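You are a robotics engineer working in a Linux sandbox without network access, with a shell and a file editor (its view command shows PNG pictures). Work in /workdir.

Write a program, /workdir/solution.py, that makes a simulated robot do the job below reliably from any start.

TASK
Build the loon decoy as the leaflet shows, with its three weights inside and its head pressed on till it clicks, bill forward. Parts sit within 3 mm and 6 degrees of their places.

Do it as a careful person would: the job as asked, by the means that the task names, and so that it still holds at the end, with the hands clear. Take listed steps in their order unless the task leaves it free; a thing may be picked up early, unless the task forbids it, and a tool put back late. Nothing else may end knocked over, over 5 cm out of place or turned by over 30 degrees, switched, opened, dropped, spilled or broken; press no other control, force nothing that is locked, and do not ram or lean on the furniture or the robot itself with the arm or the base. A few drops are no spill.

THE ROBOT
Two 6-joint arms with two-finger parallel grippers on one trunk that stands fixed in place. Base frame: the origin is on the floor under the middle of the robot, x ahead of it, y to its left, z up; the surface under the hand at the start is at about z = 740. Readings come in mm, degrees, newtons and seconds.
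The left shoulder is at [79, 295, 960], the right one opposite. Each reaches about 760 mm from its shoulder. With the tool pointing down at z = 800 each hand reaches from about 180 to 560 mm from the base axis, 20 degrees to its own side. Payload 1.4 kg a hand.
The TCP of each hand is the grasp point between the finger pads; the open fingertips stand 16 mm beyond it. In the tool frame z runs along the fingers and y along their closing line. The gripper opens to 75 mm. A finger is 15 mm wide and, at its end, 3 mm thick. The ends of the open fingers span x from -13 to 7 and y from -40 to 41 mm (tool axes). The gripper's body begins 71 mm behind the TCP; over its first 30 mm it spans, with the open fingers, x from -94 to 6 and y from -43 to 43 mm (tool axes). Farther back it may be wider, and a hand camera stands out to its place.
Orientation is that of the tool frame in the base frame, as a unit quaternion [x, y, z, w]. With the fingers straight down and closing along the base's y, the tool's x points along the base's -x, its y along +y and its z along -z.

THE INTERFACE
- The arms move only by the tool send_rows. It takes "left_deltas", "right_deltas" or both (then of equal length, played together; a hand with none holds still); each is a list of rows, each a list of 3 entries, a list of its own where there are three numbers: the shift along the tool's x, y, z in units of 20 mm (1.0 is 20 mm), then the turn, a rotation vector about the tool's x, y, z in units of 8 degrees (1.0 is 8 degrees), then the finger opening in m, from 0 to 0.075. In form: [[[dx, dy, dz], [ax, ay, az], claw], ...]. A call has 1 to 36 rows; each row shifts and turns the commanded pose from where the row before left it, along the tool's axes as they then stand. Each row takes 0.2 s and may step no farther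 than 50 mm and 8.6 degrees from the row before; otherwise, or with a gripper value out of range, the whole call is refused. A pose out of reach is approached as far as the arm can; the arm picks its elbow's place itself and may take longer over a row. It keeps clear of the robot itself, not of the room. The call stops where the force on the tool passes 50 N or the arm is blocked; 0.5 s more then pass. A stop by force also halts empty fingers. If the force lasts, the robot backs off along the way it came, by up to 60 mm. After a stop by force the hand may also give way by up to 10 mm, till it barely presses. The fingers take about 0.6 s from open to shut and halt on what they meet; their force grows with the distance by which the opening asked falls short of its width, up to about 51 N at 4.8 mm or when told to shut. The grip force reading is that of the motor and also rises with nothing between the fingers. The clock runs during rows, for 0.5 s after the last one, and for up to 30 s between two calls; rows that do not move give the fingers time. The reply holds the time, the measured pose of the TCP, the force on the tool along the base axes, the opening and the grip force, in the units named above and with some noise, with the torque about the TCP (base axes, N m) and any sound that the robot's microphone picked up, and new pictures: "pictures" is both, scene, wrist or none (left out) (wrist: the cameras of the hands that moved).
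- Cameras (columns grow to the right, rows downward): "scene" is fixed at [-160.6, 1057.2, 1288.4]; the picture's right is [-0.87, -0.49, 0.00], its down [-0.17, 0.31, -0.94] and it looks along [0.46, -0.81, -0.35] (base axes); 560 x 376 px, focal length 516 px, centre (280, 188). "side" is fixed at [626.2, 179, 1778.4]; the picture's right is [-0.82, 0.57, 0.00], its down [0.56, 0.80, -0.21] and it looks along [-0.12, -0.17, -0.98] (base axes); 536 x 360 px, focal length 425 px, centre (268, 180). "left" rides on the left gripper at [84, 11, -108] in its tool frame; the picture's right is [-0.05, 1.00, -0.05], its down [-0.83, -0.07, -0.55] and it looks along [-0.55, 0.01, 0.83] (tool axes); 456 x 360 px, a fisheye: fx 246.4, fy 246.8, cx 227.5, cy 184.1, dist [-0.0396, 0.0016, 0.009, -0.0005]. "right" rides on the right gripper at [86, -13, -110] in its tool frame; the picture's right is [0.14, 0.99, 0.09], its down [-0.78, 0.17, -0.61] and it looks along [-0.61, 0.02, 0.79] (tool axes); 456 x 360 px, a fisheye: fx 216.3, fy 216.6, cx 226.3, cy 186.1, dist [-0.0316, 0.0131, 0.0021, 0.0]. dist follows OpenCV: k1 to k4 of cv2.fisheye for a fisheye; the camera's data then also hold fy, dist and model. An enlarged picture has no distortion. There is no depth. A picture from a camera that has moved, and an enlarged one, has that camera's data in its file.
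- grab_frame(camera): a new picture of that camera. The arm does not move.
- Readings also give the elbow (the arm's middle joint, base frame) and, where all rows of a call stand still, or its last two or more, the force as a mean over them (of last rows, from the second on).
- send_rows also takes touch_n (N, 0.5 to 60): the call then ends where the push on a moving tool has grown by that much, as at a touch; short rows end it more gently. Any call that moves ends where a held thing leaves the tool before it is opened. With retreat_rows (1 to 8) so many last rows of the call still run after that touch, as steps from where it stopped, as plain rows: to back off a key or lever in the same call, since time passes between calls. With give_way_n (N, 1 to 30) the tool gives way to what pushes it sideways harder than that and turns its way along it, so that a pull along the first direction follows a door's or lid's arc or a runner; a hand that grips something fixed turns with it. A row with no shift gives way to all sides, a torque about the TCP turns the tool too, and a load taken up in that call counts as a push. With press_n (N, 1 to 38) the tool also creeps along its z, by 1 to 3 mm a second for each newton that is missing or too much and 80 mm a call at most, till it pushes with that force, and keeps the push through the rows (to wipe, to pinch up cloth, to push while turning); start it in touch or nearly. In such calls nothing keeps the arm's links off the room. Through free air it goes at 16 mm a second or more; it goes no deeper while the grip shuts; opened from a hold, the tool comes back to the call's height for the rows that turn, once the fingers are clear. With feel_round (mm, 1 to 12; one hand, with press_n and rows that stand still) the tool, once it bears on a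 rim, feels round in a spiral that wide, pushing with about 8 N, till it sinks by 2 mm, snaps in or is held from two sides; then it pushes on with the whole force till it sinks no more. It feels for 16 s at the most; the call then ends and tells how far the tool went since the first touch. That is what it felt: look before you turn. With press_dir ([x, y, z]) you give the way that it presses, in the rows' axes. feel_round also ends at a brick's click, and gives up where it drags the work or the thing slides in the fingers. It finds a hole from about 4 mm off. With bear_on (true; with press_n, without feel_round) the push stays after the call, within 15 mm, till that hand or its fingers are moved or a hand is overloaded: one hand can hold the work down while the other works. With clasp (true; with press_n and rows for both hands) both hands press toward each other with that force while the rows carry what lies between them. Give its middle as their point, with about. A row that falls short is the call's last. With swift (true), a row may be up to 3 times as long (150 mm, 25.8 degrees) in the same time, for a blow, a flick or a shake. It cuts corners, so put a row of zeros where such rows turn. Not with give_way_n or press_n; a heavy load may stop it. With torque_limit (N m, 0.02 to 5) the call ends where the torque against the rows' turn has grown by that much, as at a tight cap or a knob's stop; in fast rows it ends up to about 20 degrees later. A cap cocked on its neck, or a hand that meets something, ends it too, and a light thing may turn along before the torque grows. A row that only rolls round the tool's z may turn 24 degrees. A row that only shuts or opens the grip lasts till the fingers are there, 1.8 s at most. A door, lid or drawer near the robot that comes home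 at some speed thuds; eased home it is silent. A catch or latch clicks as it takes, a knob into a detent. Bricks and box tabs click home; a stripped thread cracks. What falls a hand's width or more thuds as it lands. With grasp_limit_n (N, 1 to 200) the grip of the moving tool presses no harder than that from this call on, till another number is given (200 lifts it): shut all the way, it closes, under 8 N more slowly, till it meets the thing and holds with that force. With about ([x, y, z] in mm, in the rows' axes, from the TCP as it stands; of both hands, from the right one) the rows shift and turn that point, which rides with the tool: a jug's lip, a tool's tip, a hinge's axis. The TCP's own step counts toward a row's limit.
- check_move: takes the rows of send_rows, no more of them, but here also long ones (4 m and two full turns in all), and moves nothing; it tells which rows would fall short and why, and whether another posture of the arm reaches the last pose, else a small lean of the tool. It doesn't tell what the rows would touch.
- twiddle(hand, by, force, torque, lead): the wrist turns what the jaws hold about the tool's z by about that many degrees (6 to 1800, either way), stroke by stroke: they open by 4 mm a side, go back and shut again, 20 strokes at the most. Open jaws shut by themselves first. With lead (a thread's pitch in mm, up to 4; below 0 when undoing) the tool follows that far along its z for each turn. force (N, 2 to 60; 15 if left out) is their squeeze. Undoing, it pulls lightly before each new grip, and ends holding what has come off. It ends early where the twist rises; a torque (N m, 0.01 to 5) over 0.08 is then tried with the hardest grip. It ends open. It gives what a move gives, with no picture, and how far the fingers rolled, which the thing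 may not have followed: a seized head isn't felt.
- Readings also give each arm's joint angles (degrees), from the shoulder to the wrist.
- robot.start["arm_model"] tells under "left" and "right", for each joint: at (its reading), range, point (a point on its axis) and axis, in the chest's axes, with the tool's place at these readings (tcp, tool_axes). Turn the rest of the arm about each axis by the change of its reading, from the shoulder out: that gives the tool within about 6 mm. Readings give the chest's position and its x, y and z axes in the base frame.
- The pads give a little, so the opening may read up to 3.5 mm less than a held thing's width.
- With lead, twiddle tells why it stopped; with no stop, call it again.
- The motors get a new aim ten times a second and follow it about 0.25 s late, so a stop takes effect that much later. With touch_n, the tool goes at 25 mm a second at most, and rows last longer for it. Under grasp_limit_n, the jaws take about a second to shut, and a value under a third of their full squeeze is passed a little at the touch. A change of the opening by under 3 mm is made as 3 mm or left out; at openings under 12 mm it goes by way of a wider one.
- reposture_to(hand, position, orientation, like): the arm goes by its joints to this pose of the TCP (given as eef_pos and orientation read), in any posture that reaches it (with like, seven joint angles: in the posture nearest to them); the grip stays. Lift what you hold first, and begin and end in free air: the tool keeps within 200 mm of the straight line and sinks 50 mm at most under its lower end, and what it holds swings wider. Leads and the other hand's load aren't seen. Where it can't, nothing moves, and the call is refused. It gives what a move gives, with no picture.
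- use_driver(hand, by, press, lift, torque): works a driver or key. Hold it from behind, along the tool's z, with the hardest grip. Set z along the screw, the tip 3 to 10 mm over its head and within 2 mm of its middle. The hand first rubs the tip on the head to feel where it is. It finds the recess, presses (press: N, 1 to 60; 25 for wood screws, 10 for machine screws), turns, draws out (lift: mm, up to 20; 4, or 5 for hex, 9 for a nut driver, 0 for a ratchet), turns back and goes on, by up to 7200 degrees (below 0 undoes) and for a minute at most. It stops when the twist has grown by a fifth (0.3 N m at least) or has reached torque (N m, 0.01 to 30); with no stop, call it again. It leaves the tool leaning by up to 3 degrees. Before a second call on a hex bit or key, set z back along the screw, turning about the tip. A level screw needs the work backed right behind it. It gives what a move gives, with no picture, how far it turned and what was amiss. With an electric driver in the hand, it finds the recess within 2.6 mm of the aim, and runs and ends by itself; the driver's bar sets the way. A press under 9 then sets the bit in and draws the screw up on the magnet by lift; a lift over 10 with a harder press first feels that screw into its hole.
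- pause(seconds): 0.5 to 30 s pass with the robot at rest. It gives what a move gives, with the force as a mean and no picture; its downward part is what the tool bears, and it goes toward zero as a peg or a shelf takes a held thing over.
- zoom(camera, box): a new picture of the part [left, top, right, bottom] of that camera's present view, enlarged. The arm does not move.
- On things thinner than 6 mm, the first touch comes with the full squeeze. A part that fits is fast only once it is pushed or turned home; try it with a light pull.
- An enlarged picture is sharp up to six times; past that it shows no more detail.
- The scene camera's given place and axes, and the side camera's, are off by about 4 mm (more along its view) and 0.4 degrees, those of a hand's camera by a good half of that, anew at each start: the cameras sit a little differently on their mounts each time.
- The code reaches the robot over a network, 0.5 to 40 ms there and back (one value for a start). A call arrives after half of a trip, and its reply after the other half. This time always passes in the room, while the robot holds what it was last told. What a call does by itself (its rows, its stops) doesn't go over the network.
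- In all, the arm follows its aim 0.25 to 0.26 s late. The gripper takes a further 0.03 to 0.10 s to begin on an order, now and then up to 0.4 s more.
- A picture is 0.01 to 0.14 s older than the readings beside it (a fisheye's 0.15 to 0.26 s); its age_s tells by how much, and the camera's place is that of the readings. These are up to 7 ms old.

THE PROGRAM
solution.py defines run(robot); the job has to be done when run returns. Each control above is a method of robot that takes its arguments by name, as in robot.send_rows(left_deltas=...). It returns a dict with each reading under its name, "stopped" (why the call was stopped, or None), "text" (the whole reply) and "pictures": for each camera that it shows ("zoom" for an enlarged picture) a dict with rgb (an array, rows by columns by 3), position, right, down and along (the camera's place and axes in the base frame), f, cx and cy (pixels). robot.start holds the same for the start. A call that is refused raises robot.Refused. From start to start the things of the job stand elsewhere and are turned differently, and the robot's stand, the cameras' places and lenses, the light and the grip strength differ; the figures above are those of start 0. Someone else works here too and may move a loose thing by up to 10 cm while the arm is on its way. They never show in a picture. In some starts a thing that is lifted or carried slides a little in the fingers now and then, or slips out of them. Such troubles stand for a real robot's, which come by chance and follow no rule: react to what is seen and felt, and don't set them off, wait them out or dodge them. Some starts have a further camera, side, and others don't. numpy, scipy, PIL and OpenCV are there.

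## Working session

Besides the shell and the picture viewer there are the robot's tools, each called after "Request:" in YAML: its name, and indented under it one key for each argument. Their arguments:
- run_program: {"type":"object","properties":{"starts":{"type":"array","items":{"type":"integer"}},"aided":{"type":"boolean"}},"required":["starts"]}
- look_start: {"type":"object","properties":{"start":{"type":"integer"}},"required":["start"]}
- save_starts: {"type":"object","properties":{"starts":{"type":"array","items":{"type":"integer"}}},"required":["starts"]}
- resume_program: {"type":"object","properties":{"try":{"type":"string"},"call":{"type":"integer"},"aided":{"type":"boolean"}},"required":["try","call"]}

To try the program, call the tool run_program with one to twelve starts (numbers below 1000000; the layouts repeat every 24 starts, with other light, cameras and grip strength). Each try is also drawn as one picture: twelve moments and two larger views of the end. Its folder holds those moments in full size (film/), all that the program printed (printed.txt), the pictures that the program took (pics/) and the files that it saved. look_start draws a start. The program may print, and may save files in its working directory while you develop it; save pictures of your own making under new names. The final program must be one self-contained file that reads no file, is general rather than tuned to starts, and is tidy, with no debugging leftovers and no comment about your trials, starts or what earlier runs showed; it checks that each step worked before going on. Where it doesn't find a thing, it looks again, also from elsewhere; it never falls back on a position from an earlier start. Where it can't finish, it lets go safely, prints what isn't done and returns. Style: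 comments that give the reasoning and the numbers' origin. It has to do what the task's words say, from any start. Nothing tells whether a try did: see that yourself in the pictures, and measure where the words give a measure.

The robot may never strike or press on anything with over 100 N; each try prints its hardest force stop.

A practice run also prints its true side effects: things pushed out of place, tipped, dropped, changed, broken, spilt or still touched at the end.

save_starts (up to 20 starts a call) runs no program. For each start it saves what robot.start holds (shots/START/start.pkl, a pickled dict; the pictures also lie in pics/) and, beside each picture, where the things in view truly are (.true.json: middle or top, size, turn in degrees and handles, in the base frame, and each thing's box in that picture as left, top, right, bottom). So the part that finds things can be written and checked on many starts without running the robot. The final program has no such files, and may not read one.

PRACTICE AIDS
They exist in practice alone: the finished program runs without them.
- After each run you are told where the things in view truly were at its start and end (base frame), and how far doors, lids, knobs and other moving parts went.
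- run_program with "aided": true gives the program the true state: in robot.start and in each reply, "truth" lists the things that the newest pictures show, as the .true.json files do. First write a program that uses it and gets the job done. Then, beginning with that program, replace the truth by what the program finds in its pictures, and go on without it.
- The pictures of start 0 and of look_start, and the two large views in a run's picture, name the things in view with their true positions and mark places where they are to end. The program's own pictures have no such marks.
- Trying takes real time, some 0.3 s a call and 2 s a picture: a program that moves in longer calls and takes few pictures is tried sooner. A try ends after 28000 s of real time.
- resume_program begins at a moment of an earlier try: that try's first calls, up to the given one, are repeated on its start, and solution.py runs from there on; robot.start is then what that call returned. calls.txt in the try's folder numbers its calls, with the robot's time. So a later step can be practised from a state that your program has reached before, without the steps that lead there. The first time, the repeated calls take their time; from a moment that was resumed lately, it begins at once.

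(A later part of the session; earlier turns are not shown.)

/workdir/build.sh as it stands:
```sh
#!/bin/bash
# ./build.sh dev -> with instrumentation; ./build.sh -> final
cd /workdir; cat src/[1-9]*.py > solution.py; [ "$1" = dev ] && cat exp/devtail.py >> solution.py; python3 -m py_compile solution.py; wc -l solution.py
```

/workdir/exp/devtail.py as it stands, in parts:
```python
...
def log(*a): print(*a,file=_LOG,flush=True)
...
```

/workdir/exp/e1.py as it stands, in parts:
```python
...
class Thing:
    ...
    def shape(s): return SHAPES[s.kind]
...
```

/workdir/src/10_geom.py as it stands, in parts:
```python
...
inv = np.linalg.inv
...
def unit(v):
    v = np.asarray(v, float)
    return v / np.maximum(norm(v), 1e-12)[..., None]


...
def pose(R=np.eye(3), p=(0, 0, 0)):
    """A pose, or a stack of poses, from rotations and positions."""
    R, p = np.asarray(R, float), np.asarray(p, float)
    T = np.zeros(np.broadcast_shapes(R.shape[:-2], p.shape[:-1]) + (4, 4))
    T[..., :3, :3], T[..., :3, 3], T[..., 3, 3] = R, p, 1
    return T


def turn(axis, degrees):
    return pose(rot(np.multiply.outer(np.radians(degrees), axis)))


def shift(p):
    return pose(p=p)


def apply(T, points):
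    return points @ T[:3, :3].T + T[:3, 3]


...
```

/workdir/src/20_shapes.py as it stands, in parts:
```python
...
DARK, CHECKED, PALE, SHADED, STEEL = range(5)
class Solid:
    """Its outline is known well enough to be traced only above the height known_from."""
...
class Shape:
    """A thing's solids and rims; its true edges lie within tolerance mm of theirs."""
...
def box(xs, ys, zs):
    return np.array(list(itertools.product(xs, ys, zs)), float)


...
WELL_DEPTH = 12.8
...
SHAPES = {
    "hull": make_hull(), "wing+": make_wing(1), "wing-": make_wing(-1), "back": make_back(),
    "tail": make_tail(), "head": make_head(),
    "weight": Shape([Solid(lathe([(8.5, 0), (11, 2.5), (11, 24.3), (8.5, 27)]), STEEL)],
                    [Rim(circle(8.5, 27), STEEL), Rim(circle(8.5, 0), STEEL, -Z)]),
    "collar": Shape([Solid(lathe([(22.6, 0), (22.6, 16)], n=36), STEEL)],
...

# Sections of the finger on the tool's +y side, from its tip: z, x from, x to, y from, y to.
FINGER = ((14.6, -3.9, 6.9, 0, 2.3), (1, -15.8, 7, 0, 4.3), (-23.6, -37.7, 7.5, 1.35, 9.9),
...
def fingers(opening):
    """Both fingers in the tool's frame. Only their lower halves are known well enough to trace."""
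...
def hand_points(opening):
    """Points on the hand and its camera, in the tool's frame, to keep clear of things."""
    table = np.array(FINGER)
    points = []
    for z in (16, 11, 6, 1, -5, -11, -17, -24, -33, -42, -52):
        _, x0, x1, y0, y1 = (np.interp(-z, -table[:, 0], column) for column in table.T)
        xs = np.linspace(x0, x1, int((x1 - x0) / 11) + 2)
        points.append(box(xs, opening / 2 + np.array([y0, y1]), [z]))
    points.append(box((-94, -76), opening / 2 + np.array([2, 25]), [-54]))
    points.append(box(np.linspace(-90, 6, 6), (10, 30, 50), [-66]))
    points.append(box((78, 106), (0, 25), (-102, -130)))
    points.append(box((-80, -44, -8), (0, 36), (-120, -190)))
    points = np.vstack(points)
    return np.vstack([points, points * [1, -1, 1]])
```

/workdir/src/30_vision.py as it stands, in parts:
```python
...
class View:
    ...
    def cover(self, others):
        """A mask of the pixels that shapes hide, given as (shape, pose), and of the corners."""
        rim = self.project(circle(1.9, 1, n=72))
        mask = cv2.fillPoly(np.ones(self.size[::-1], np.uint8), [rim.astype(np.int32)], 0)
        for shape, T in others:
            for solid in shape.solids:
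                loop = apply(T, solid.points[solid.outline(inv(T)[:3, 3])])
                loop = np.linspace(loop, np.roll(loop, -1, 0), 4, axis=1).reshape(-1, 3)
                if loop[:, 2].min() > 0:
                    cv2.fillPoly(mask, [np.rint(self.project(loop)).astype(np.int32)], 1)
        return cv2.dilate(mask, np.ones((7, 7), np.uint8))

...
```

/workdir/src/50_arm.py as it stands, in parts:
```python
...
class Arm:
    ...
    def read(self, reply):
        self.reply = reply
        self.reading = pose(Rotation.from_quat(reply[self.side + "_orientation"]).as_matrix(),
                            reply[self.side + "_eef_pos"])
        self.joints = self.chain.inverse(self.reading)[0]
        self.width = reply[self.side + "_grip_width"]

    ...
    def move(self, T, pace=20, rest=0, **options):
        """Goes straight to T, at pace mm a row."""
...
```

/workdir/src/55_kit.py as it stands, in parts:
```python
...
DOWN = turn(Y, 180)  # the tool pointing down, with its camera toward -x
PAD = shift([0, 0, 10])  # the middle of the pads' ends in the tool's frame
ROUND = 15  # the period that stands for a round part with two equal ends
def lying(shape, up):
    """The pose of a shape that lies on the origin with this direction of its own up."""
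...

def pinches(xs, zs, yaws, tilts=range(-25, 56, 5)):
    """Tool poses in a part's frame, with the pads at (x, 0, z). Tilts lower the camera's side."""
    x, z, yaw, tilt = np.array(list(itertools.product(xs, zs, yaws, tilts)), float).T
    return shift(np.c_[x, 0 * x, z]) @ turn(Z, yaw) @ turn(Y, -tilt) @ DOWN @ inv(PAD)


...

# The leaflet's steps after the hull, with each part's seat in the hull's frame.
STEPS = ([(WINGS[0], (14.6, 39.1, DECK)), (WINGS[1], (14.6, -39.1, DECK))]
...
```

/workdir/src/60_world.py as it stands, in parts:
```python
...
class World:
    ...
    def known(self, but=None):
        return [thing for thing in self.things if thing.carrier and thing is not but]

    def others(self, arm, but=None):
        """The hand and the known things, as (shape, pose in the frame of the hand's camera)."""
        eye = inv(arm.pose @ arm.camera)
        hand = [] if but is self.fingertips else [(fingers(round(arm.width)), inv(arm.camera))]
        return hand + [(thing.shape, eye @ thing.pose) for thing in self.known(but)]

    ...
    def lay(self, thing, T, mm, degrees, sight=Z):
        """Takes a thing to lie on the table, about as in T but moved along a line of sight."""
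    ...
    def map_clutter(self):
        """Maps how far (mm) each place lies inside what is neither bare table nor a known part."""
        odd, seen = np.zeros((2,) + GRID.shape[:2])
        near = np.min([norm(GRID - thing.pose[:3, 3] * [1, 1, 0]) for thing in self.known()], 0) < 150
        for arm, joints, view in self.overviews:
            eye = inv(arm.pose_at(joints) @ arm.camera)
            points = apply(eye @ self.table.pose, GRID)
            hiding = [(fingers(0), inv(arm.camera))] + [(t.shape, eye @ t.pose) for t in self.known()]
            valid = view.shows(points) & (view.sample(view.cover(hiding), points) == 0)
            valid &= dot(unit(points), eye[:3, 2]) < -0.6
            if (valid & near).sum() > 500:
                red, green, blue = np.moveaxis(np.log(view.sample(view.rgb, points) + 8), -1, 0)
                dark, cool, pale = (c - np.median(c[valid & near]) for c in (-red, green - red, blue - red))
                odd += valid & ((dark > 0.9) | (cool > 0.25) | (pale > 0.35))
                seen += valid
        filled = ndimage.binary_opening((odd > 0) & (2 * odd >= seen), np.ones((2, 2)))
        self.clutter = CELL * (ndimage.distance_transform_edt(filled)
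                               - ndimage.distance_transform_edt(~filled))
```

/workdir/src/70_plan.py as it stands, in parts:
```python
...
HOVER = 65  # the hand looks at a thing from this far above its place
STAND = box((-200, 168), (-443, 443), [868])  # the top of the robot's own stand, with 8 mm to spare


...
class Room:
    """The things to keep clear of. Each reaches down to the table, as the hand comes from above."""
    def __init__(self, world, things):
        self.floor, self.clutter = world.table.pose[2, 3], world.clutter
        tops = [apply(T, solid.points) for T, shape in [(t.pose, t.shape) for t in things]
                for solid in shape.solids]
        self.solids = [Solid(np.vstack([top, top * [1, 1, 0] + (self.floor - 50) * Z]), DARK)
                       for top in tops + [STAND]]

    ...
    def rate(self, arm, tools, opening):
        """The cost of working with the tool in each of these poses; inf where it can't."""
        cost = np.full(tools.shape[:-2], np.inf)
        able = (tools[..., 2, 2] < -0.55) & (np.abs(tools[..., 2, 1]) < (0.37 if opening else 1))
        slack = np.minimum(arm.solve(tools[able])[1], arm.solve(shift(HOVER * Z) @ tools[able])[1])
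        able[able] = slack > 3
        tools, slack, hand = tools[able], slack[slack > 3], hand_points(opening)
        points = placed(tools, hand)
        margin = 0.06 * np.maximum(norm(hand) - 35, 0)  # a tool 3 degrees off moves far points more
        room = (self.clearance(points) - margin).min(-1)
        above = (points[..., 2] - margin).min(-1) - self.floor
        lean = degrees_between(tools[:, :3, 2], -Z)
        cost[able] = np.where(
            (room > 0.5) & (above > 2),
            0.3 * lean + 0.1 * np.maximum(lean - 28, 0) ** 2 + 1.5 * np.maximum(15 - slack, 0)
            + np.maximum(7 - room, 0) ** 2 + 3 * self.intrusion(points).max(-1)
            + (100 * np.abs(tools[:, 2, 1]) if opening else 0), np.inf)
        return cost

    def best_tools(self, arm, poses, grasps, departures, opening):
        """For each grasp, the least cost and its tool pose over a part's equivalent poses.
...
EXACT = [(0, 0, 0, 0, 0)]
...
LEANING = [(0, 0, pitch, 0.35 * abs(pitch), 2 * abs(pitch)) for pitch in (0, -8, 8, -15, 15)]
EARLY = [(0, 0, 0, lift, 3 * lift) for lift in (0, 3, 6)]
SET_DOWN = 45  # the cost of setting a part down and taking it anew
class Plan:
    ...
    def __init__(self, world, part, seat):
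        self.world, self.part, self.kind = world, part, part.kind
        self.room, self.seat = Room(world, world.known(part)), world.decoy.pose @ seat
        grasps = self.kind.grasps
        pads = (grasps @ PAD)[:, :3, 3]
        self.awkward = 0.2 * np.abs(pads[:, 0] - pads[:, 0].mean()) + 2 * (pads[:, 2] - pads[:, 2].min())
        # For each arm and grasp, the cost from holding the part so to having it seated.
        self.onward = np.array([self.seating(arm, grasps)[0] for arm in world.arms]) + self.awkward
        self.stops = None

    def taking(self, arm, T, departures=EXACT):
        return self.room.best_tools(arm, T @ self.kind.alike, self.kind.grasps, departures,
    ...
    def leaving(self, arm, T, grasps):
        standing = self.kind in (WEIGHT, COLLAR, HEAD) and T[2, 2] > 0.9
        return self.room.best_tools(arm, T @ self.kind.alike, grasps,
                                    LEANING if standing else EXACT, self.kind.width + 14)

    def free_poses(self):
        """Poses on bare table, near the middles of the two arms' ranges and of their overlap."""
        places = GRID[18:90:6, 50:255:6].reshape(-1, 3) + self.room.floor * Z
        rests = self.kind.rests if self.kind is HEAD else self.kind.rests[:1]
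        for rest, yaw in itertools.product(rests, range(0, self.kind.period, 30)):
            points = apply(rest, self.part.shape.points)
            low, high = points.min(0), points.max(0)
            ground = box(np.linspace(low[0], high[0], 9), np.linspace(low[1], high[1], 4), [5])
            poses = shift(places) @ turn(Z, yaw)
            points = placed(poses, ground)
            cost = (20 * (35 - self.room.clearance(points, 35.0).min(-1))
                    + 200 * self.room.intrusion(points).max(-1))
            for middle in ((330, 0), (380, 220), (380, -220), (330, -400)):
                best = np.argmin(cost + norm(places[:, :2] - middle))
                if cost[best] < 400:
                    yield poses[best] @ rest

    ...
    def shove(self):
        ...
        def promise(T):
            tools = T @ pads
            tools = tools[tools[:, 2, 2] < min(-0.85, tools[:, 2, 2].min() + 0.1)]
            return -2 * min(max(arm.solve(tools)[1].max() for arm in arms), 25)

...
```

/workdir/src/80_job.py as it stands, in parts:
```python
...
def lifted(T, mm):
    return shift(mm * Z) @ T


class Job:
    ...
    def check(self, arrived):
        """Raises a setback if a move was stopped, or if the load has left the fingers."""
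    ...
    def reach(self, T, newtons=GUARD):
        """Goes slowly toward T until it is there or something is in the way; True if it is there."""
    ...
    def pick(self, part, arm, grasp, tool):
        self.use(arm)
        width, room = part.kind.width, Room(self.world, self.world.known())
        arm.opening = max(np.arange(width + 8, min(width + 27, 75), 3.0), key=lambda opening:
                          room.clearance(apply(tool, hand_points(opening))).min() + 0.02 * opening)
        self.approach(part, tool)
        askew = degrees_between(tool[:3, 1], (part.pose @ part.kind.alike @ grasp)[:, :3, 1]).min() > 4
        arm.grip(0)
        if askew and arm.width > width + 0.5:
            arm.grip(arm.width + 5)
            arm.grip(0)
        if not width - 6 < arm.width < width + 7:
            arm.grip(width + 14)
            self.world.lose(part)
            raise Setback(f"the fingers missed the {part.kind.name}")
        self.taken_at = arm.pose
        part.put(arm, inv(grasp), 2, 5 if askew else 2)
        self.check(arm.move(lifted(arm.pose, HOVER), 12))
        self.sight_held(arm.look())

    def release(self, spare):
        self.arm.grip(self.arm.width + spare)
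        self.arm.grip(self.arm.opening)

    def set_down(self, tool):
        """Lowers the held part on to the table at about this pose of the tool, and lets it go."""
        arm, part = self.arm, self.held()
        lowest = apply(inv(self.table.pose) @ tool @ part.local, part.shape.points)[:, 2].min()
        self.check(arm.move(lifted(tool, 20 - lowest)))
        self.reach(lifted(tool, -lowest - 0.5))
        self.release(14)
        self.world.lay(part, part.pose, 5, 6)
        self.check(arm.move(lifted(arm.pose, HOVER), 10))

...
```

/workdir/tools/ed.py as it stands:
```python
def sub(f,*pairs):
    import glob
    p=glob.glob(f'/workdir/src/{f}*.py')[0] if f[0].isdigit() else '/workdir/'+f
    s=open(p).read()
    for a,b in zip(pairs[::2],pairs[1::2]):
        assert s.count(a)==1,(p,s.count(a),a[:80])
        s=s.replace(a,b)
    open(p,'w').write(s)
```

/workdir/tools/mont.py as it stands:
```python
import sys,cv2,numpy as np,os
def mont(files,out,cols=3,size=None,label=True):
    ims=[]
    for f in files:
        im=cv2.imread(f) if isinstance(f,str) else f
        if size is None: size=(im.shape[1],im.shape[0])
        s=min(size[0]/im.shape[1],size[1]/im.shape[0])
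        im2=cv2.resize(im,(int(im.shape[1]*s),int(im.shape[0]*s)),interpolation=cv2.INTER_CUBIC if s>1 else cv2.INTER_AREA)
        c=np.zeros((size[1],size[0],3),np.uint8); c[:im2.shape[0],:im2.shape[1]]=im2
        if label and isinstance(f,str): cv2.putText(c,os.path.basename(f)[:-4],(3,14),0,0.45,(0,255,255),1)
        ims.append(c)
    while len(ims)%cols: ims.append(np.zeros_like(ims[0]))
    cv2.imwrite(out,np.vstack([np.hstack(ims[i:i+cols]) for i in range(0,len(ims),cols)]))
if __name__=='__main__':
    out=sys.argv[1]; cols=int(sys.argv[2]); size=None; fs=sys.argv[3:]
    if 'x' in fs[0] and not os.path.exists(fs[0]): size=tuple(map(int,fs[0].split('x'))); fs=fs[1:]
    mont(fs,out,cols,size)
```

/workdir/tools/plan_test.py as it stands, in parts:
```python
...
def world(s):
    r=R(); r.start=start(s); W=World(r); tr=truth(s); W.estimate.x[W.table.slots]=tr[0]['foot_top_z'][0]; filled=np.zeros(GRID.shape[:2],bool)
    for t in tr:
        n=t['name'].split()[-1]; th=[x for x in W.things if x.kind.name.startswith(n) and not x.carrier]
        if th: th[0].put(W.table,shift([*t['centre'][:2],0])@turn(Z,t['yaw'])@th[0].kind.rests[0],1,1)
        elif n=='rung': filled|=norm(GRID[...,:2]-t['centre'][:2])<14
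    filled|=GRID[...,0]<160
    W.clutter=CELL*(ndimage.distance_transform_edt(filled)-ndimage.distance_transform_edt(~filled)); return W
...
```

Request:
run_program:
  starts: [20,8]
  aided: true

```text
start 20: the program ran to its end; ended at 760 s after 567 calls; force stops 0; side effects: none; picture: runs/015_start20/film.png
truly, at the start (base frame, mm): decoy hull middle [307.0, -22.0, 772.0], turned -5.0 degrees; decoy wing middle [528.0, 214.0, 745.0], turned -77.0 degrees; decoy wing middle [353.0, 178.0, 745.0], turned -65.0 degrees; ballast weight middle [496.0, -203.0, 747.0], turned -123.0 degrees; ballast weight middle [457.0, -340.0, 747.0], turned 1.0 degrees; ballast weight middle [306.0, -258.0, 747.0], turned -101.0 degrees; decoy back middle [629.0, 55.0, 756.0], turned 82.0 degrees; decoy tail middle [511.0, -60.0, 745.0], turned 49.0 degrees; striped collar middle [257.0, -267.0, 741.0], turned -56.0 degrees; decoy head middle [501.0, -501.0, 746.0], turned -88.0 degrees; reel rung middle [466.0, 322.0, 763.0], turned -65.0 degrees; reel rung middle [396.0, 381.0, 763.0], turned -37.0 degrees; reel rung middle [548.0, 343.0, 763.0], turned -96.0 degrees; reel rung middle [473.0, 408.0, 763.0], turned -114.0 degrees
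truly, at the end (base frame, mm): decoy hull middle [306.0, -22.0, 772.0], turned -5.0 degrees; decoy wing middle [325.0, 16.0, 785.0], turned -5.0 degrees; decoy wing middle [319.0, -62.0, 785.0], turned -6.0 degrees; ballast weight middle [271.0, -19.0, 775.0], turned 8.0 degrees; ballast weight middle [309.0, -22.0, 775.0], turned -61.0 degrees; ballast weight middle [347.0, -25.0, 775.0], turned -16.0 degrees; decoy back middle [307.0, -22.0, 796.0], turned -5.0 degrees; decoy tail middle [419.0, -32.0, 785.0], turned -5.0 degrees; striped collar middle [261.0, -264.0, 741.0], turned -55.0 degrees; decoy head middle [501.0, -501.0, 746.0], turned -88.0 degrees; reel rung middle [396.0, 381.0, 763.0], turned -37.0 degrees; reel wall plate middle [470.0, 568.0, 796.0], turned -88.0 degrees; reel rung middle [473.0, 408.0, 763.0], turned -114.0 degrees
Trying again: the hull isn't where it was
Trying again: the hull isn't where it was
Trying again: the hull isn't where it was
Trying again: the hull isn't where it was
Trying again: the hull isn't where it was
Trying again: the hull isn't where it was
Trying again: the hull isn't where it was
Trying again: the hull isn't where it was
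Trying again: the hull isn't where it was
Trying again: the hull isn't where it was
Trying again: the hull isn't where it was
Trying again: the hull isn't where it was
Not finished: the collar could not be fitted. Still to fit: collar, head.

start 8: the program ran to its end; ended at 162 s after 107 calls; force stops 0; side effects: none; picture: runs/015_start8/film.png
truly, at the start (base frame, mm): decoy hull middle [429.0, -210.0, 784.0], turned -98.0 degrees; decoy wing middle [494.0, 46.0, 758.0], turned -96.0 degrees; decoy wing middle [398.0, 79.0, 758.0], turned -91.0 degrees; ballast weight middle [586.0, -322.0, 759.0], turned -155.0 degrees; ballast weight middle [464.0, -371.0, 759.0], turned -154.0 degrees; ballast weight middle [406.0, -489.0, 759.0], turned 0.0 degrees; decoy back middle [578.0, -186.0, 768.0], turned -99.0 degrees; decoy tail middle [334.0, -82.0, 758.0], turned 53.0 degrees; striped collar middle [312.0, -262.0, 754.0], turned 107.0 degrees; decoy head middle [309.0, -409.0, 759.0], turned 21.0 degrees; reel rung middle [416.0, 286.0, 776.0], turned -142.0 degrees; reel rung middle [551.0, 265.0, 776.0], turned -91.0 degrees
truly, at the end (base frame, mm): decoy hull middle [429.0, -210.0, 784.0], turned -98.0 degrees; decoy wing middle [465.0, -231.0, 798.0], turned -98.0 degrees; decoy wing middle [441.0, 103.0, 762.0], turned -116.0 degrees; ballast weight middle [586.0, -322.0, 759.0], turned -155.0 degrees; ballast weight middle [464.0, -371.0, 759.0], turned -154.0 degrees; ballast weight middle [406.0, -489.0, 759.0], turned 0.0 degrees; decoy back middle [578.0, -186.0, 768.0], turned -99.0 degrees; decoy tail middle [334.0, -82.0, 758.0], turned 53.0 degrees; striped collar middle [312.0, -262.0, 754.0], turned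 107.0 degrees; decoy head middle [309.0, -409.0, 759.0], turned 21.0 degrees; reel rung middle [416.0, 286.0, 776.0], turned -142.0 degrees; reel rung middle [551.0, 265.0, 776.0], turned -91.0 degrees; reel rung middle [579.0, 313.0, 776.0], turned -56.0 degrees; reel rung middle [502.0, 383.0, 776.0], turned -60.0 degrees
Trying again: the wing- slipped out of the fingers
CRASH
```

```bash
cd /workdir; awk '/ADVANCE back/{f=1} f{print} /SETBACK/&&f{exit}' runs/015_start20/log.txt | cut -c1-150 | grep -v "k[0-9]* \(tips\|back\)"; echo; awk '/ADVANCE wing-/{f=1} f{print}' runs/015_start8/log.txt | cut -c1-170 | grep -v "~~\|File"
```

```text
ADVANCE back [c246 cpu21]
  pick right [627.  53. 736.] yaw 82 tilt 0 | tool [620.  16. 776.] yaw 79 tilt 46 roll -7 pad [-30.   0.  30.] slack 14 [c246 cpu21]
    reach True [-0.9 -1.4 -1.8] F [4.2, 1.7, -1.1]
    width 41.2
  set_down [450. 121. 736.] yaw 1 tilt 1 | tool [411. 123. 781.] yaw 6 tilt 50 [c266 cpu22]
    reach False [ 1.2 -0.   3.8] in hull [133.9 154.1   4.8] F [-0.9, 0.5, 3.0]
ADVANCE back [c271 cpu22]
  pick left [451. 120. 735.] yaw 1 tilt 0 | tool [451. 120. 778.] yaw 1 tilt 0 roll 0 pad [ 0.   0.  32.5] slack 32 [c271 cpu22]
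    reach True [ 1.2  0.1 -0.3] F [-4.0, 0.5, 0.7]
    width 40.3
  insert tool [306. -21. 821.] yaw -5 tilt 0 slack 31 [c285 cpu23]
      k74 hull mm0 sup 0.86 sh 0.32 sur 2.3 [ 0.2 -3.   1.5] [-0.7 -0.4 -0.1]
      k75 hull mm0 sup 0.82 sh 0.33 sur 2.1 [ 0.7 -1.2  0.8] [-0.4 -0.1  0.1]
    reach True [-0.1  0.3  0.9] in hull [ 1.8  0.3 43.4] F [-0.8, 0.5, 0.9]
      k76 hull mm0 sup 0.81 sh 0.36 sur 1.3 [ 0.5 -0.1 -0.4] [-0.5  0.1 -0.1]
      k77 hull mm0 sup 0.73 sh 0.47 sur 1.1 [-0.4 -0.2  0.5] [-0.1  0.2 -0.1]
  SEATED back [-1.  -0.5 -1.1] [c305 cpu23]
ADVANCE collar [c305 cpu23]
  pick right [ 255. -270.  736.] yaw -154 tilt 0 | tool [ 255. -272.  758.] yaw 101 tilt 10 roll 0 pad [ 0.   0.  12.5] slack 21 [c305 cpu24]
      k78 collar mm0 sup 0.85 sh 1.00 sur 0.6 [1.  0.  0.3] [-0.3 -0.  -0. ]
      k79 collar mm0 sup 0.82 sh 1.00 sur 0.6 [ 0.4  0.2 -0.2] [-0.2  0.   0. ]
    reach True [-0.1 -0.  -0.7] F [-0.4, 0.5, 0.7]
      k80 collar mm0 sup 0.72 sh 0.78 sur 0.6 [ 0.3  0.1 -0.8] [ 0.6 -0.8 -0.3]
      k80 collar mm20 sup 0.72 sh 0.78 sur 0.6 [ 0.3  0.1 -0.8] [ 0.6 -0.8 -0.3]
      k80 collar mm20L sup 0.72 sh 0.78 sur 0.4 [ 0.6  0.1 -1. ] [ 0.7 -1.1 -0.9]
    width 40.6
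  insert tool [209. -13. 801.] yaw 10 tilt 9 slack 57 [c319 cpu25]
      k81 collar mm0 sup 0.88 sh 0.79 sur 0.7 [-0.3 -0.1  0.3] [-0.5  0.5 -0.2]
      k81 hull mm0 sup 0.71 sh 0.50 sur 0.8 [-1.8  1.3  0.3] [0.1 0.2 0.3]
      k81 hull mm25 sup 0.71 sh 0.50 sur 0.9 [-1.8  1.3  0.3] [0.1 0.2 0.3]
      k81 hull mm25L sup 0.71 sh 0.50 sur 0.7 [-1.8  1.3  0.4] [-0.   0.2  0.4]
      k82 collar mm0 sup 0.90 sh 0.79 sur 0.3 [ 0.1 -0.   0.1] [-0.1 -0.2 -0.3]
      k82 hull mm0 sup 0.69 sh 0.45 sur 0.3 [-0.   0.1 -0. ] [-0.  -0.   0.1]
      k82 hull mm25 sup 0.69 sh 0.45 sur 0.3 [-0.   0.1 -0. ] [-0.  -0.   0.1]
      k82 hull mm25L sup 0.67 sh 0.45 sur 0.2 [-0.  -0.  -0.1] [-0.   0.1  0. ]
    reach True [ 0.9 -0.3  1. ] in hull [-94.1  -0.1  40.5] F [-0.1, -0.1, 4.9]
      k83 hull mm0 sup 0.17 sh 0.35 sur 0.1 [-0.2 -0.2  0. ] [-0.  0. -0.]
      k83 hull mm25 sup 0.18 sh 0.34 sur 0.1 [-0.2 -0.1 -0.1] [-0.  0.  0.]
      k83 hull mm25L sup 0.10 sh 0.34 sur 1.1 [-10.3   6.6  -0. ] [-0.   0.   6.1]
    LOSE hull
  SETBACK the hull isn't where it was [c332 cpu26]

ADVANCE wing- [c87 cpu15]
  pick right [398.  80. 745.] yaw -90 tilt 0 | tool [398. 116. 767.] yaw 90 tilt 20 roll -0 pad [-40.    0.   12.5] slack 25 [c87 cpu15]
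      k34 tips mm8 sup 0.95 sh 1.00 sur 0.4 [-0.1  0.1 -0. ] [ 0.1 -0.  -0. ]
      k34 wing- mm0 sup 0.49 sh 0.79 sur 2.5 [-1.5 -0.5 -2.2] [ 0.5  0.  -0.6]
      k34 wing- mm25 sup 0.90 sh 0.81 sur 2.7 [-5.3 -1.3  2.8] [ 0.4  1.2 -0.4]
      k35 wing- mm0 sup 0.78 sh 0.82 sur 2.0 [-0.7  0.9  1.4] [-0.1  0.4 -0.3]
      k35 wing- mm25 sup 0.78 sh 0.82 sur 2.0 [-0.7  0.9  1.4] [-0.1  0.4 -0.3]
      k35 wing- mm25L sup 0.84 sh 0.82 sur 1.7 [-1.   0.9  1.2] [-0.3  0.5 -0.4]
    reach True [ 0.5 -1.   0.5] F [-3.7, -3.6, 1.0]
    ! stopped in row 6 (right hand): the held thing left the tool
    LOSE wing-
  SETBACK the wing- slipped out of the fingers [c99 cpu16]
ADVANCE wing- [c100 cpu16]
  look_over [394.9  82.  805. ] 340 0 True [c100 cpu16]
      k36 tail mm0 sup 1.00 sh 1.00 sur 0.5 [-1.1  1.  -0.1] [0.2 0.1 0. ]
      k37 wing- mm6 sup 0.94 sh 1.00 sur 1.8 [ 0.  -0.5 -0. ] [-0.8 -0.3  0.5]
    FOUND wing- [430. 110. 762.] yaw -115 tilt 90
CRASH Traceback (most recent call last):
    try: _run(R)
    job.build()
    if self.advance(kind, shift(seat)):
    r=f(self,*a,**k)
    choice = plan.shove()
    slides.sort(key=lambda slide_: promise(slide_[3]) + 0.2 * slide_[2])
    slides.sort(key=lambda slide_: promise(slide_[3]) + 0.2 * slide_[2])
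    return -2 * min(max(arm.solve(tools)[1].max() for arm in arms), 25)
    return -2 * min(max(arm.solve(tools)[1].max() for arm in arms), 25)
    return umr_maximum(a, axis, None, out, keepdims, initial, where)
ValueError: zero-size array to reduction operation maximum which has no identity

TRUTH wing [16 39 40] 0/0; wing [-312  -32   -1] -18/90; weig [ 89 171   0] -57/0; weig [155  57   0] -56/0; weig [279  16   0] 98/0; back [-45 144   0] -1/0; tail [-114 
END done 1 [c105 cpu20] pics 37
```

```bash
cd /workdir && python3 tools/mont.py v/a.png 3 500x395 runs/015_start20/k082.jpg runs/015_start20/k083.jpg runs/015_start8/k037.jpg
```

```text
(no output)
```

View /workdir/v/a.png

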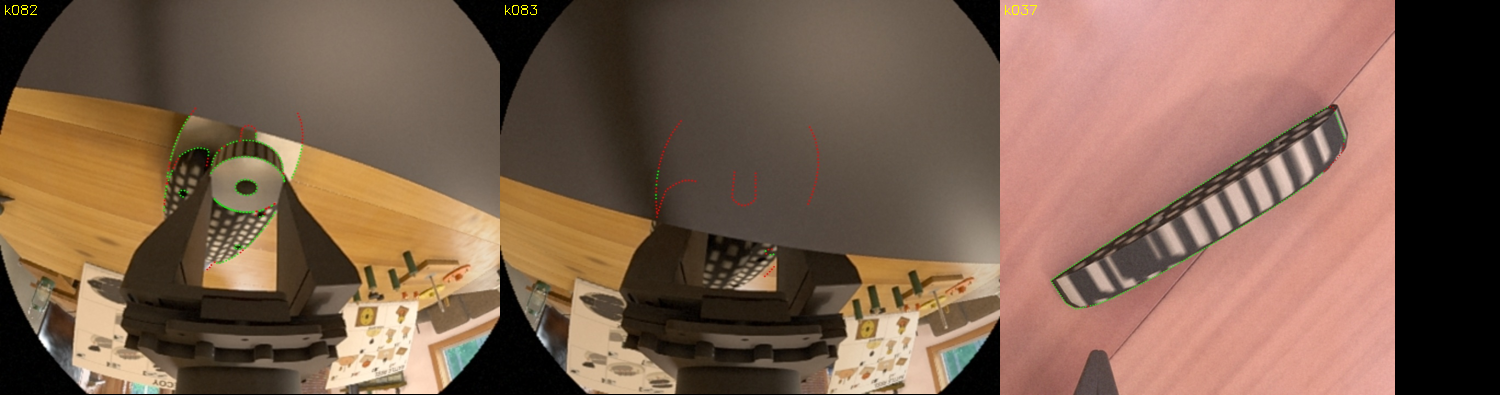

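```bash
cd /workdir && python3 - <<'E'
exec(open('tools/ed.py').read())
sub('20','''# Sections of the finger''','''# The robot's own stand in the base frame, with 8 mm to spare.
STAND = Shape([Solid(box((-200, 168), (-443, 443), (700, 868)), DARK)])

# Sections of the finger''','''    points.append(box((-80, -44, -8)''','''    points.append([(43, 0, -50), (64, 0, -80)])  # the camera's line of sight
    points.append(box((-80, -44, -8)''')
sub('70',"STAND = box((-200, 168), (-443, 443), [868])  # the top of the robot's own stand, with 8 mm to spare\n","","tops + [STAND]]","tops + [STAND.points]]",
"able = (tools[..., 2, 2] < -0.55) & (np.abs(tools[..., 2, 1]) < (0.37 if opening else 1))","able = tools[..., 2, 2] < -0.5",
"""EARLY = [""","""TIPPING = EXACT + [(0, roll, 0, 16, 20) for roll in (-33, 33)]
EARLY = [""",
"""        standing = self.kind in (WEIGHT, COLLAR, HEAD) and T[2, 2] > 0.9
        return self.room.best_tools(arm, T @ self.kind.alike, grasps,
                                    LEANING if standing else EXACT, self.kind.width + 14)
""","""        departures = TIPPING
        if self.kind in (WEIGHT, COLLAR, HEAD):
            departures = LEANING if T[2, 2] > 0.9 else EXACT
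        return self.room.best_tools(arm, T @ self.kind.alike, grasps, departures,
                                    self.kind.width + 14)
""",
"rests = self.kind.rests if self.kind is HEAD else self.kind.rests[:1]","rests = self.kind.rests[:None if self.kind is HEAD or self.overturned else 1]",
"""        self.stops = None

""","""        self.stops, self.overturned = None, part.pose[2, 2] < -0.5

""",
"""        pads = (grasps @ PAD)[:, :3, 3]
        self.awkward = 0.2 * np.abs(pads[:, 0] - pads[:, 0].mean()) + 2 * (pads[:, 2] - pads[:, 2].min())
""","""        self.awkward = self.kind.awkward
""",
"< min(-0.85, tools","< max(-0.85, tools")
s=open('src/55_kit.py').read()
a=s.index('def pinches'); b=s.index("# The leaflet's steps")
s=s[:a]+'''def pinches(xs, zs, yaws=(0, 180), tilts=range(-25, 56, 5), frame=np.eye(4)):
    """Tool poses in a part's frame with the pads at (x, 0, z) of frame, and how awkward each is.

    A tilt lowers the camera's side. A grasp is best deep and in the middle.
    """
    x, z, yaw, tilt = np.array(list(itertools.product(xs, zs, yaws, tilts)), float).T
    tools = inv(frame) @ shift(np.c_[x, 0 * x, z]) @ turn(Z, yaw) @ turn(Y, -tilt) @ DOWN @ inv(PAD)
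    return list(zip(tools, 0.2 * np.abs(x - x.mean()) + 2 * (z - z.min())))


class Kind:
    """A kind of part.

    ups lists its directions that may be up when it lies free, the usual one first; it looks the
    same after a turn by period degrees. It is width mm thick where it is held, and meets its peg
    or well entry mm above its seat. When it has fallen over, it is held at these xs from its
    middle, this deep under its top.
    """

    def __init__(self, name, ups, period, width=0, entry=0, grasps=(), xs=(), depths=()):
        self.name, self.shape = name, SHAPES[name]
        self.rests = [lying(self.shape, up) for up in ups]
        self.period, self.width, self.entry = period, width, entry
        for rest, depth in zip(self.rests[1:], depths):
            top = apply(rest, self.shape.points)[:, 2].max()
            grasps = grasps + pinches(xs if abs(rest[2, 0]) < 0.5 else [0], [top - depth], frame=rest)
        self.grasps, self.awkward = (np.array([grasp[i] for grasp in grasps]) for i in (0, 1))
        self.dark = self.shape.solids[0].tone in (DARK, CHECKED)
        self.clear = 0.7 if name in ("weight", "hull") else 0.78  # share of its edges that a true match has
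        self.alike = turn(Z, np.arange(0, 360, period))
        if period == ROUND:
            over = shift(2 * self.shape.centre) @ turn(X, 180)
            self.alike = np.concatenate([self.alike, over @ self.alike])


HULL = Kind("hull", [Z], 360)
WINGS = [Kind(name, [Z, side * Y, -Z, -side * Y], 360, 32, 18,
              pinches((-40, -25, -10, 5), (9.5, 12.5)), (-30, -12, 6), (14, 10, 12))
         for name, side in (("wing+", 1), ("wing-", -1))]
WEIGHT = Kind("weight", [Z, X], ROUND, 22, WELL_DEPTH,
              pinches([0], (18, 21.5), [0], range(-60, 66, 5)))
TAIL = Kind("tail", [Z, Y, -Y, [-0.06, 0, -1], X], 360, 38.7, 18,
            pinches((-22, -12, -2), (10, 13, 16)), (-13, 13), (14, 14, 11, 40))
BACK = Kind("back", [Z, Y, -Z], 180, 41.4, 25,
            pinches((-30, -15, 0, 15, 30), (30, 32.5), [0]), (-19, 19), (19, 18))
COLLAR = Kind("collar", [Z, X], ROUND, 44, 36, pinches([0], (9.5, 12.5), [0], range(-60, 66, 5)))
HEAD = Kind("head", [[0.215, 0.976, 0.035], [0.215, -0.976, 0.035], Z], 360, 38, 20,
            pinches([0], [16]) + pinches([0], [11], (78, 68, -68, -78), range(-110, -39, 5))
            + pinches([0], [11], (-102, 102), range(85, 136, 5)))

'''+s[b:]
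s=s.replace("(-13, 13), (14","[-13], (14").replace("pinches(xs if abs(rest[2, 0]) < 0.5 else [0], [top - depth], frame=rest)","pinches(rest[0, 0] * np.array(xs), [top - depth], frame=rest)")
open('src/55_kit.py','w').write(s)
sub('60',"return hand + [(thing","return hand + [(STAND, eye)] + [(thing",
"hiding = [(fingers(0), inv(arm.camera))] + [","hiding = [(fingers(0), inv(arm.camera)), (STAND, eye)]\n            hiding += [")
sub('30',"""4, axis=1).reshape(-1, 3)
                if loop[:, 2].min() > 0:
""","""12, axis=1).reshape(-1, 3)
                if unit(loop)[:, 2].min() > -0.8 and loop[:, 2].max() > 0:
""")
sub('80',"""        width, room = part.kind.width, Room(self.world, self.world.known())
""","""        width = min(part.kind.width, np.ptp(part.shape.points @ grasp[:3, 1]))
        room = Room(self.world, self.world.known())
""",
"""        self.reach(lifted(tool, -lowest - 0.5))
        self.release(14)
        self.world.lay(part, part.pose, 5, 6)
""","""        tipping = abs(tool[2, 1]) > 0.6
        self.reach(lifted(tool, -lowest + (3 if tipping else -0.5)))
        self.release(9 if tipping else 14)
        self.world.lay(part, part.pose, 12 if tipping else 5, 6)
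        if tipping:  # the part lies on the lower finger, and slides off as that is drawn away
            self.check(arm.move(shift(-45 * unit(tool[:3, 2] * [1, 1, 0]) + Z) @ arm.pose, 10))
""")
E
./build.sh dev; OMP_NUM_THREADS=1 python3 tools/plan_test.py 20 1 16 17
```

```text
1706 solution.py
20 wi:l0 wi:l0 we:r0 we:r0 we:r0 ta:r10 ba:r50(241),l0 co:r5 he:r38(119),r10 7s
 1 wi:l0,r0 wi:l0 we:r0 we:r20 we:r0 ta:r17 ba:r36(83) co:r5 he:r38(131),r5 8s
16 wi:l0 wi:l0 we:l40(88) we:r0 we:r20 ta:r10 ba:SHOVE68,l30 co:r0 he:r2(160),r38,r0 13s
17 wi:l0 wi:l0 we:r0 we:r0 we:r0 ta:l41(180),l0 ba:l36(100) co:r20 he:r2(157),r48 11s
```

Request:
run_program:
  starts: [20,8]
  aided: true

```text
start 20: the program ran to its end; ended at 943 s after 629 calls; force stops 0; side effects: loon head is still touched; picture: runs/016_start20/film.png
truly, at the start (base frame, mm): decoy hull middle [307.0, -22.0, 772.0], turned -5.0 degrees; decoy wing middle [528.0, 214.0, 745.0], turned -77.0 degrees; decoy wing middle [353.0, 178.0, 745.0], turned -65.0 degrees; ballast weight middle [496.0, -203.0, 747.0], turned -123.0 degrees; ballast weight middle [457.0, -340.0, 747.0], turned 1.0 degrees; ballast weight middle [306.0, -258.0, 747.0], turned -101.0 degrees; decoy back middle [629.0, 55.0, 756.0], turned 82.0 degrees; decoy tail middle [511.0, -60.0, 745.0], turned 49.0 degrees; striped collar middle [257.0, -267.0, 741.0], turned -56.0 degrees; decoy head middle [501.0, -501.0, 746.0], turned -88.0 degrees; reel rung middle [466.0, 322.0, 763.0], turned -65.0 degrees; reel rung middle [396.0, 381.0, 763.0], turned -37.0 degrees; reel rung middle [548.0, 343.0, 763.0], turned -96.0 degrees; reel rung middle [473.0, 408.0, 763.0], turned -114.0 degrees
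truly, at the end (base frame, mm): decoy hull middle [296.0, -21.0, 772.0], turned -5.0 degrees; decoy wing middle [315.0, 16.0, 785.0], turned -5.0 degrees; decoy wing middle [308.0, -60.0, 785.0], turned -5.0 degrees; ballast weight middle [260.0, -18.0, 775.0], turned 18.0 degrees; ballast weight middle [298.0, -21.0, 775.0], turned 28.0 degrees; ballast weight middle [335.0, -24.0, 775.0], turned -16.0 degrees; decoy back middle [298.0, -22.0, 796.0], turned -5.0 degrees; decoy tail middle [408.0, -31.0, 785.0], turned -4.0 degrees; striped collar middle [201.0, -12.0, 781.0], turned -104.0 degrees; decoy head middle [179.0, -9.0, 844.0], turned -7.0 degrees; reel rung middle [396.0, 381.0, 763.0], turned -37.0 degrees; reel wall plate middle [470.0, 568.0, 796.0], turned -88.0 degrees; reel rung middle [473.0, 408.0, 763.0], turned -114.0 degrees
Trying again: the collar isn't where it was
Trying again: the head isn't where it was
Trying again: the head isn't where it was
Trying again: the head isn't where it was
Trying again: the head isn't where it was
Trying again: the head doesn't sit in its place
Not finished: the head is nowhere to be seen. Still to fit: head.

start 8: the program ran to its end; ended at 748 s after 545 calls; force stops 0; side effects: none; picture: runs/016_start8/film.png
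truly, at the start (base frame, mm): decoy hull middle [429.0, -210.0, 784.0], turned -98.0 degrees; decoy wing middle [494.0, 46.0, 758.0], turned -96.0 degrees; decoy wing middle [398.0, 79.0, 758.0], turned -91.0 degrees; ballast weight middle [586.0, -322.0, 759.0], turned -155.0 degrees; ballast weight middle [464.0, -371.0, 759.0], turned -154.0 degrees; ballast weight middle [406.0, -489.0, 759.0], turned 0.0 degrees; decoy back middle [578.0, -186.0, 768.0], turned -99.0 degrees; decoy tail middle [334.0, -82.0, 758.0], turned 53.0 degrees; striped collar middle [312.0, -262.0, 754.0], turned 107.0 degrees; decoy head middle [309.0, -409.0, 759.0], turned 21.0 degrees; reel rung middle [416.0, 286.0, 776.0], turned -142.0 degrees; reel rung middle [551.0, 265.0, 776.0], turned -91.0 degrees
truly, at the end (base frame, mm): decoy hull middle [429.0, -210.0, 784.0], turned -98.0 degrees; decoy wing middle [465.0, -231.0, 798.0], turned -98.0 degrees; decoy wing middle [388.0, -220.0, 798.0], turned -99.0 degrees; ballast weight middle [434.0, -174.0, 787.0], turned -130.0 degrees; ballast weight middle [423.0, -250.0, 787.0], turned -112.0 degrees; ballast weight middle [428.0, -212.0, 787.0], turned 69.0 degrees; decoy back middle [428.0, -212.0, 808.0], turned 82.0 degrees; decoy tail middle [413.0, -322.0, 798.0], turned -98.0 degrees; striped collar middle [442.0, -116.0, 794.0], turned -94.0 degrees; decoy head middle [446.0, -85.0, 836.0], turned -98.0 degrees
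Trying again: the fingers met something on their way to the wing-
Trying again: the fingers met something on their way to the weight
Trying again: the weight isn't where it was
Trying again: the fingers met something on their way to the weight
Trying again: the head isn't where it was
```

```bash
cd /workdir; cat > tools/lg.sh <<'E'
#!/bin/bash
# lg.sh RUN FROM TO [kfilter]: log between patterns; sighting lines only those matching kfilter
f=$(ls -d /workdir/runs/*$1 | tail -1)/log.txt
awk -v a="$2" -v b="$3" '$0~a{f=1} f{print} f&&b!=""&&$0~b{exit}' $f | awk -v k="${4:-NONE}" '!/^      k/ || $0~k' | sed -E 's/ +/ /g; s/\[ /[/g; s/\. /\ /g; s/\.\]/]/g; s/ cpu[0-9]+//' | cut -c1-${W:-150}
E
chmod +x tools/lg.sh; tools/lg.sh 016_start8 "slipped" "SEATED weight"; tools/lg.sh 016_start8 "ADVANCE head" "" " head "
```

```text
ADVANCE head [c436]
 pick right [326 -365 764] yaw 22 tilt 88 | tool [330 -375 775] yaw -69 tilt 2 roll 1 pad [0 0 11] slack 49 [c436]
 k131 head mm0 sup 0.90 sh 0.97 sur 1.8 [-2.3 -0.5 0.1] [-0.1 0 -0.6]
 k132 head mm0 sup 0.94 sh 0.89 sur 1.1 [-0.1 -0.7 0.2] [0.1 0 -0.2]
 reach True [2 -1.1 0.9] F [-0.4, 0.2, 1.6]
 k133 head mm0 sup 1.00 sh 0.59 sur 1.1 [0.2 1.6 0.5] [1 -0.3 -0.3]
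 width 37.4
 k134 head mm0 sup 0.99 sh 0.60 sur 0.2 [-0.1 0.2 -0.1] [-0 -0.1 -0 ]
 set_down [287 -164 765] yaw 18 tilt 88 | tool [290 -173 773] yaw -72 tilt 3 [c451]
 reach True [-0.4 -2.4 0.3] in hull [-24.3 -147 20.4] F [-2.2, -1.3, 5.7]
ADVANCE head [c456]
 pick right [286 -166 764] yaw 18 tilt 88 | tool [291 -182 773] yaw 108 tilt 38 roll -0 pad [0 0 11] slack 22 [c456]
 k135 head mm0 sup 0.93 sh 1.00 sur 1.0 [-0.2 -1 -0.5] [-0 0.5 0.3]
 k136 head mm0 sup 0.89 sh 0.94 sur 0.5 [-0.2 -0.3 0.1] [-0.1 -0.1 0.1]
 reach True [1 1.9 1.7] F [0.4, -0.5, 0.3]
 k137 head mm0 sup 0.88 sh 0.35 sur 1.2 [0.8 -0.9 1.4] [1 -0.3 1.2]
 width 37.2
 k138 head mm0 sup 0.98 sh 0.90 sur 1.5 [-0.3 1.8 2.3] [-0.1 0.1 -0.8]
 set_down [299 -423 752] yaw 179 tilt 15 | tool [298 -426 767] yaw -103 tilt 36 [c474]
 reach True [-0.2 2.2 2.3] in hull [225.9 -99.3 7.9] F [-0.2, 1.0, 3.4]
ADVANCE head [c479]
 pick right [302 -413 744] yaw 177 tilt 0 | tool [302 -413 770] yaw -3 tilt 0 roll 0 pad [0 0 16] slack 51 [c479]
 k139 head mm0 sup 0.13 sh 1.00 sur 0.7 [0.9 -3.3 -0 ] [-0 -0.1 3.8]
 k139 head mm25 sup 0.53 sh 1.00 sur 4.6 [10.1 -7.8 -0.7] [0.5 0.2 23.8]
 k139 head mm25L sup 0.59 sh 1.00 sur 3.0 [10.8 -9.6 -0.1] [0.5 -0.2 27.3]
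 LOSE head
 SETBACK the head isn't where it was [c483]
ADVANCE head [c484]
 look_over [301.6 -412.7 744.3] 340 0 True [c484]
 k141 head mm6 sup 0.95 sh 1.00 sur 4.9 [0.3 -0.4 3.8] [1.2 0.6 0.1]
 k141 head mm6 sup 0.96 sh 1.00 sur 4.9 [0.3 -0.4 3.9] [1.2 0.6 0.1]
 look_over [301.6 -412.7 744.3] 400 90 True [c489]
 k143 head mm6 sup 0.95 sh 1.00 sur 3.2 [0.2 0.3 5.2] [1.2 -0.2 0.1]
 FOUND head [294 -415 745] yaw -152 tilt 0
 pick right [294 -415 745] yaw -152 tilt 0 | tool [294 -415 771] yaw 28 tilt 0 roll 0 pad [0 0 16] slack 46 [c494]
 k144 head mm0 sup 0.94 sh 1.00 sur 1.7 [0.9 3.1 0.6] [0 0.1 -0.2]
 k145 head mm0 sup 0.95 sh 1.00 sur 0.7 [0.1 0.4 -0.3] [-0.1 -0.1 -0 ]
 reach True [-0 -0 1.5] F [0.1, -0.5, 1.3]
 k146 head mm0 sup 0.97 sh 0.26 sur 0.8 [-1.9 0 -0.1] [-0.1 -0.5 0.3]
 width 37.9
 insert tool [441 -119 827] yaw 81 tilt 1 slack 29 [c506]
 k147 head mm0 sup 0.86 sh 0.32 sur 0.3 [0 -0.3 0.2] [0.2 -0.2 0.3]
 k148 head mm0 sup 0.88 sh 0.30 sur 0.2 [0.1 -0.1 0 ] [-0.1 0.2 0.1]
 k149 head mm0 sup 0.80 sh 0.31 sur 0.3 [-0.3 -0 -0.3] [-0.1 -0.7 0.2]
 reach False [-0.3 -0.9 5.8] in hull [-94.1 -0.1 61.2] F [0.5, 0.0, 10.5]
 k150 head mm0 sup 0.68 sh 0.30 sur 0.4 [0.1 -0.1 0 ] [-0.2 0.1 0.1]
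 k150 head mm20 sup 0.68 sh 0.30 sur 0.4 [0.1 -0.1 0 ] [-0.2 0 0.2]
 k150 head mm20L sup 0.61 sh 0.30 sur 0.5 [3.9 -0.2 4.8] [-0.3 6.3 0.5]
 ! heard: snap
 PRESS [-90.7 -2.9 43.2] [-4.0, 5.4, 43.1] {'stopped': None, 'time_s': 730.1}
 k151 head mm0 sup 0.80 sh 0.82 sur 0.7 [0.5 0.5 1.9] [-0.2 0.9 0.1]
 SEATED head [-0.1 0.3 1.4] [c538]
TRUTH wing [16 39 40] 0/0; wing [16 -39 40] -1/0; weig [-36 0 28] -32/0; weig [40 0 28] -14/0; weig [2 -1 28] 167/0; back [2 -1 40] -180/0; tail [113 
END done 9 [c543] pics 151
```

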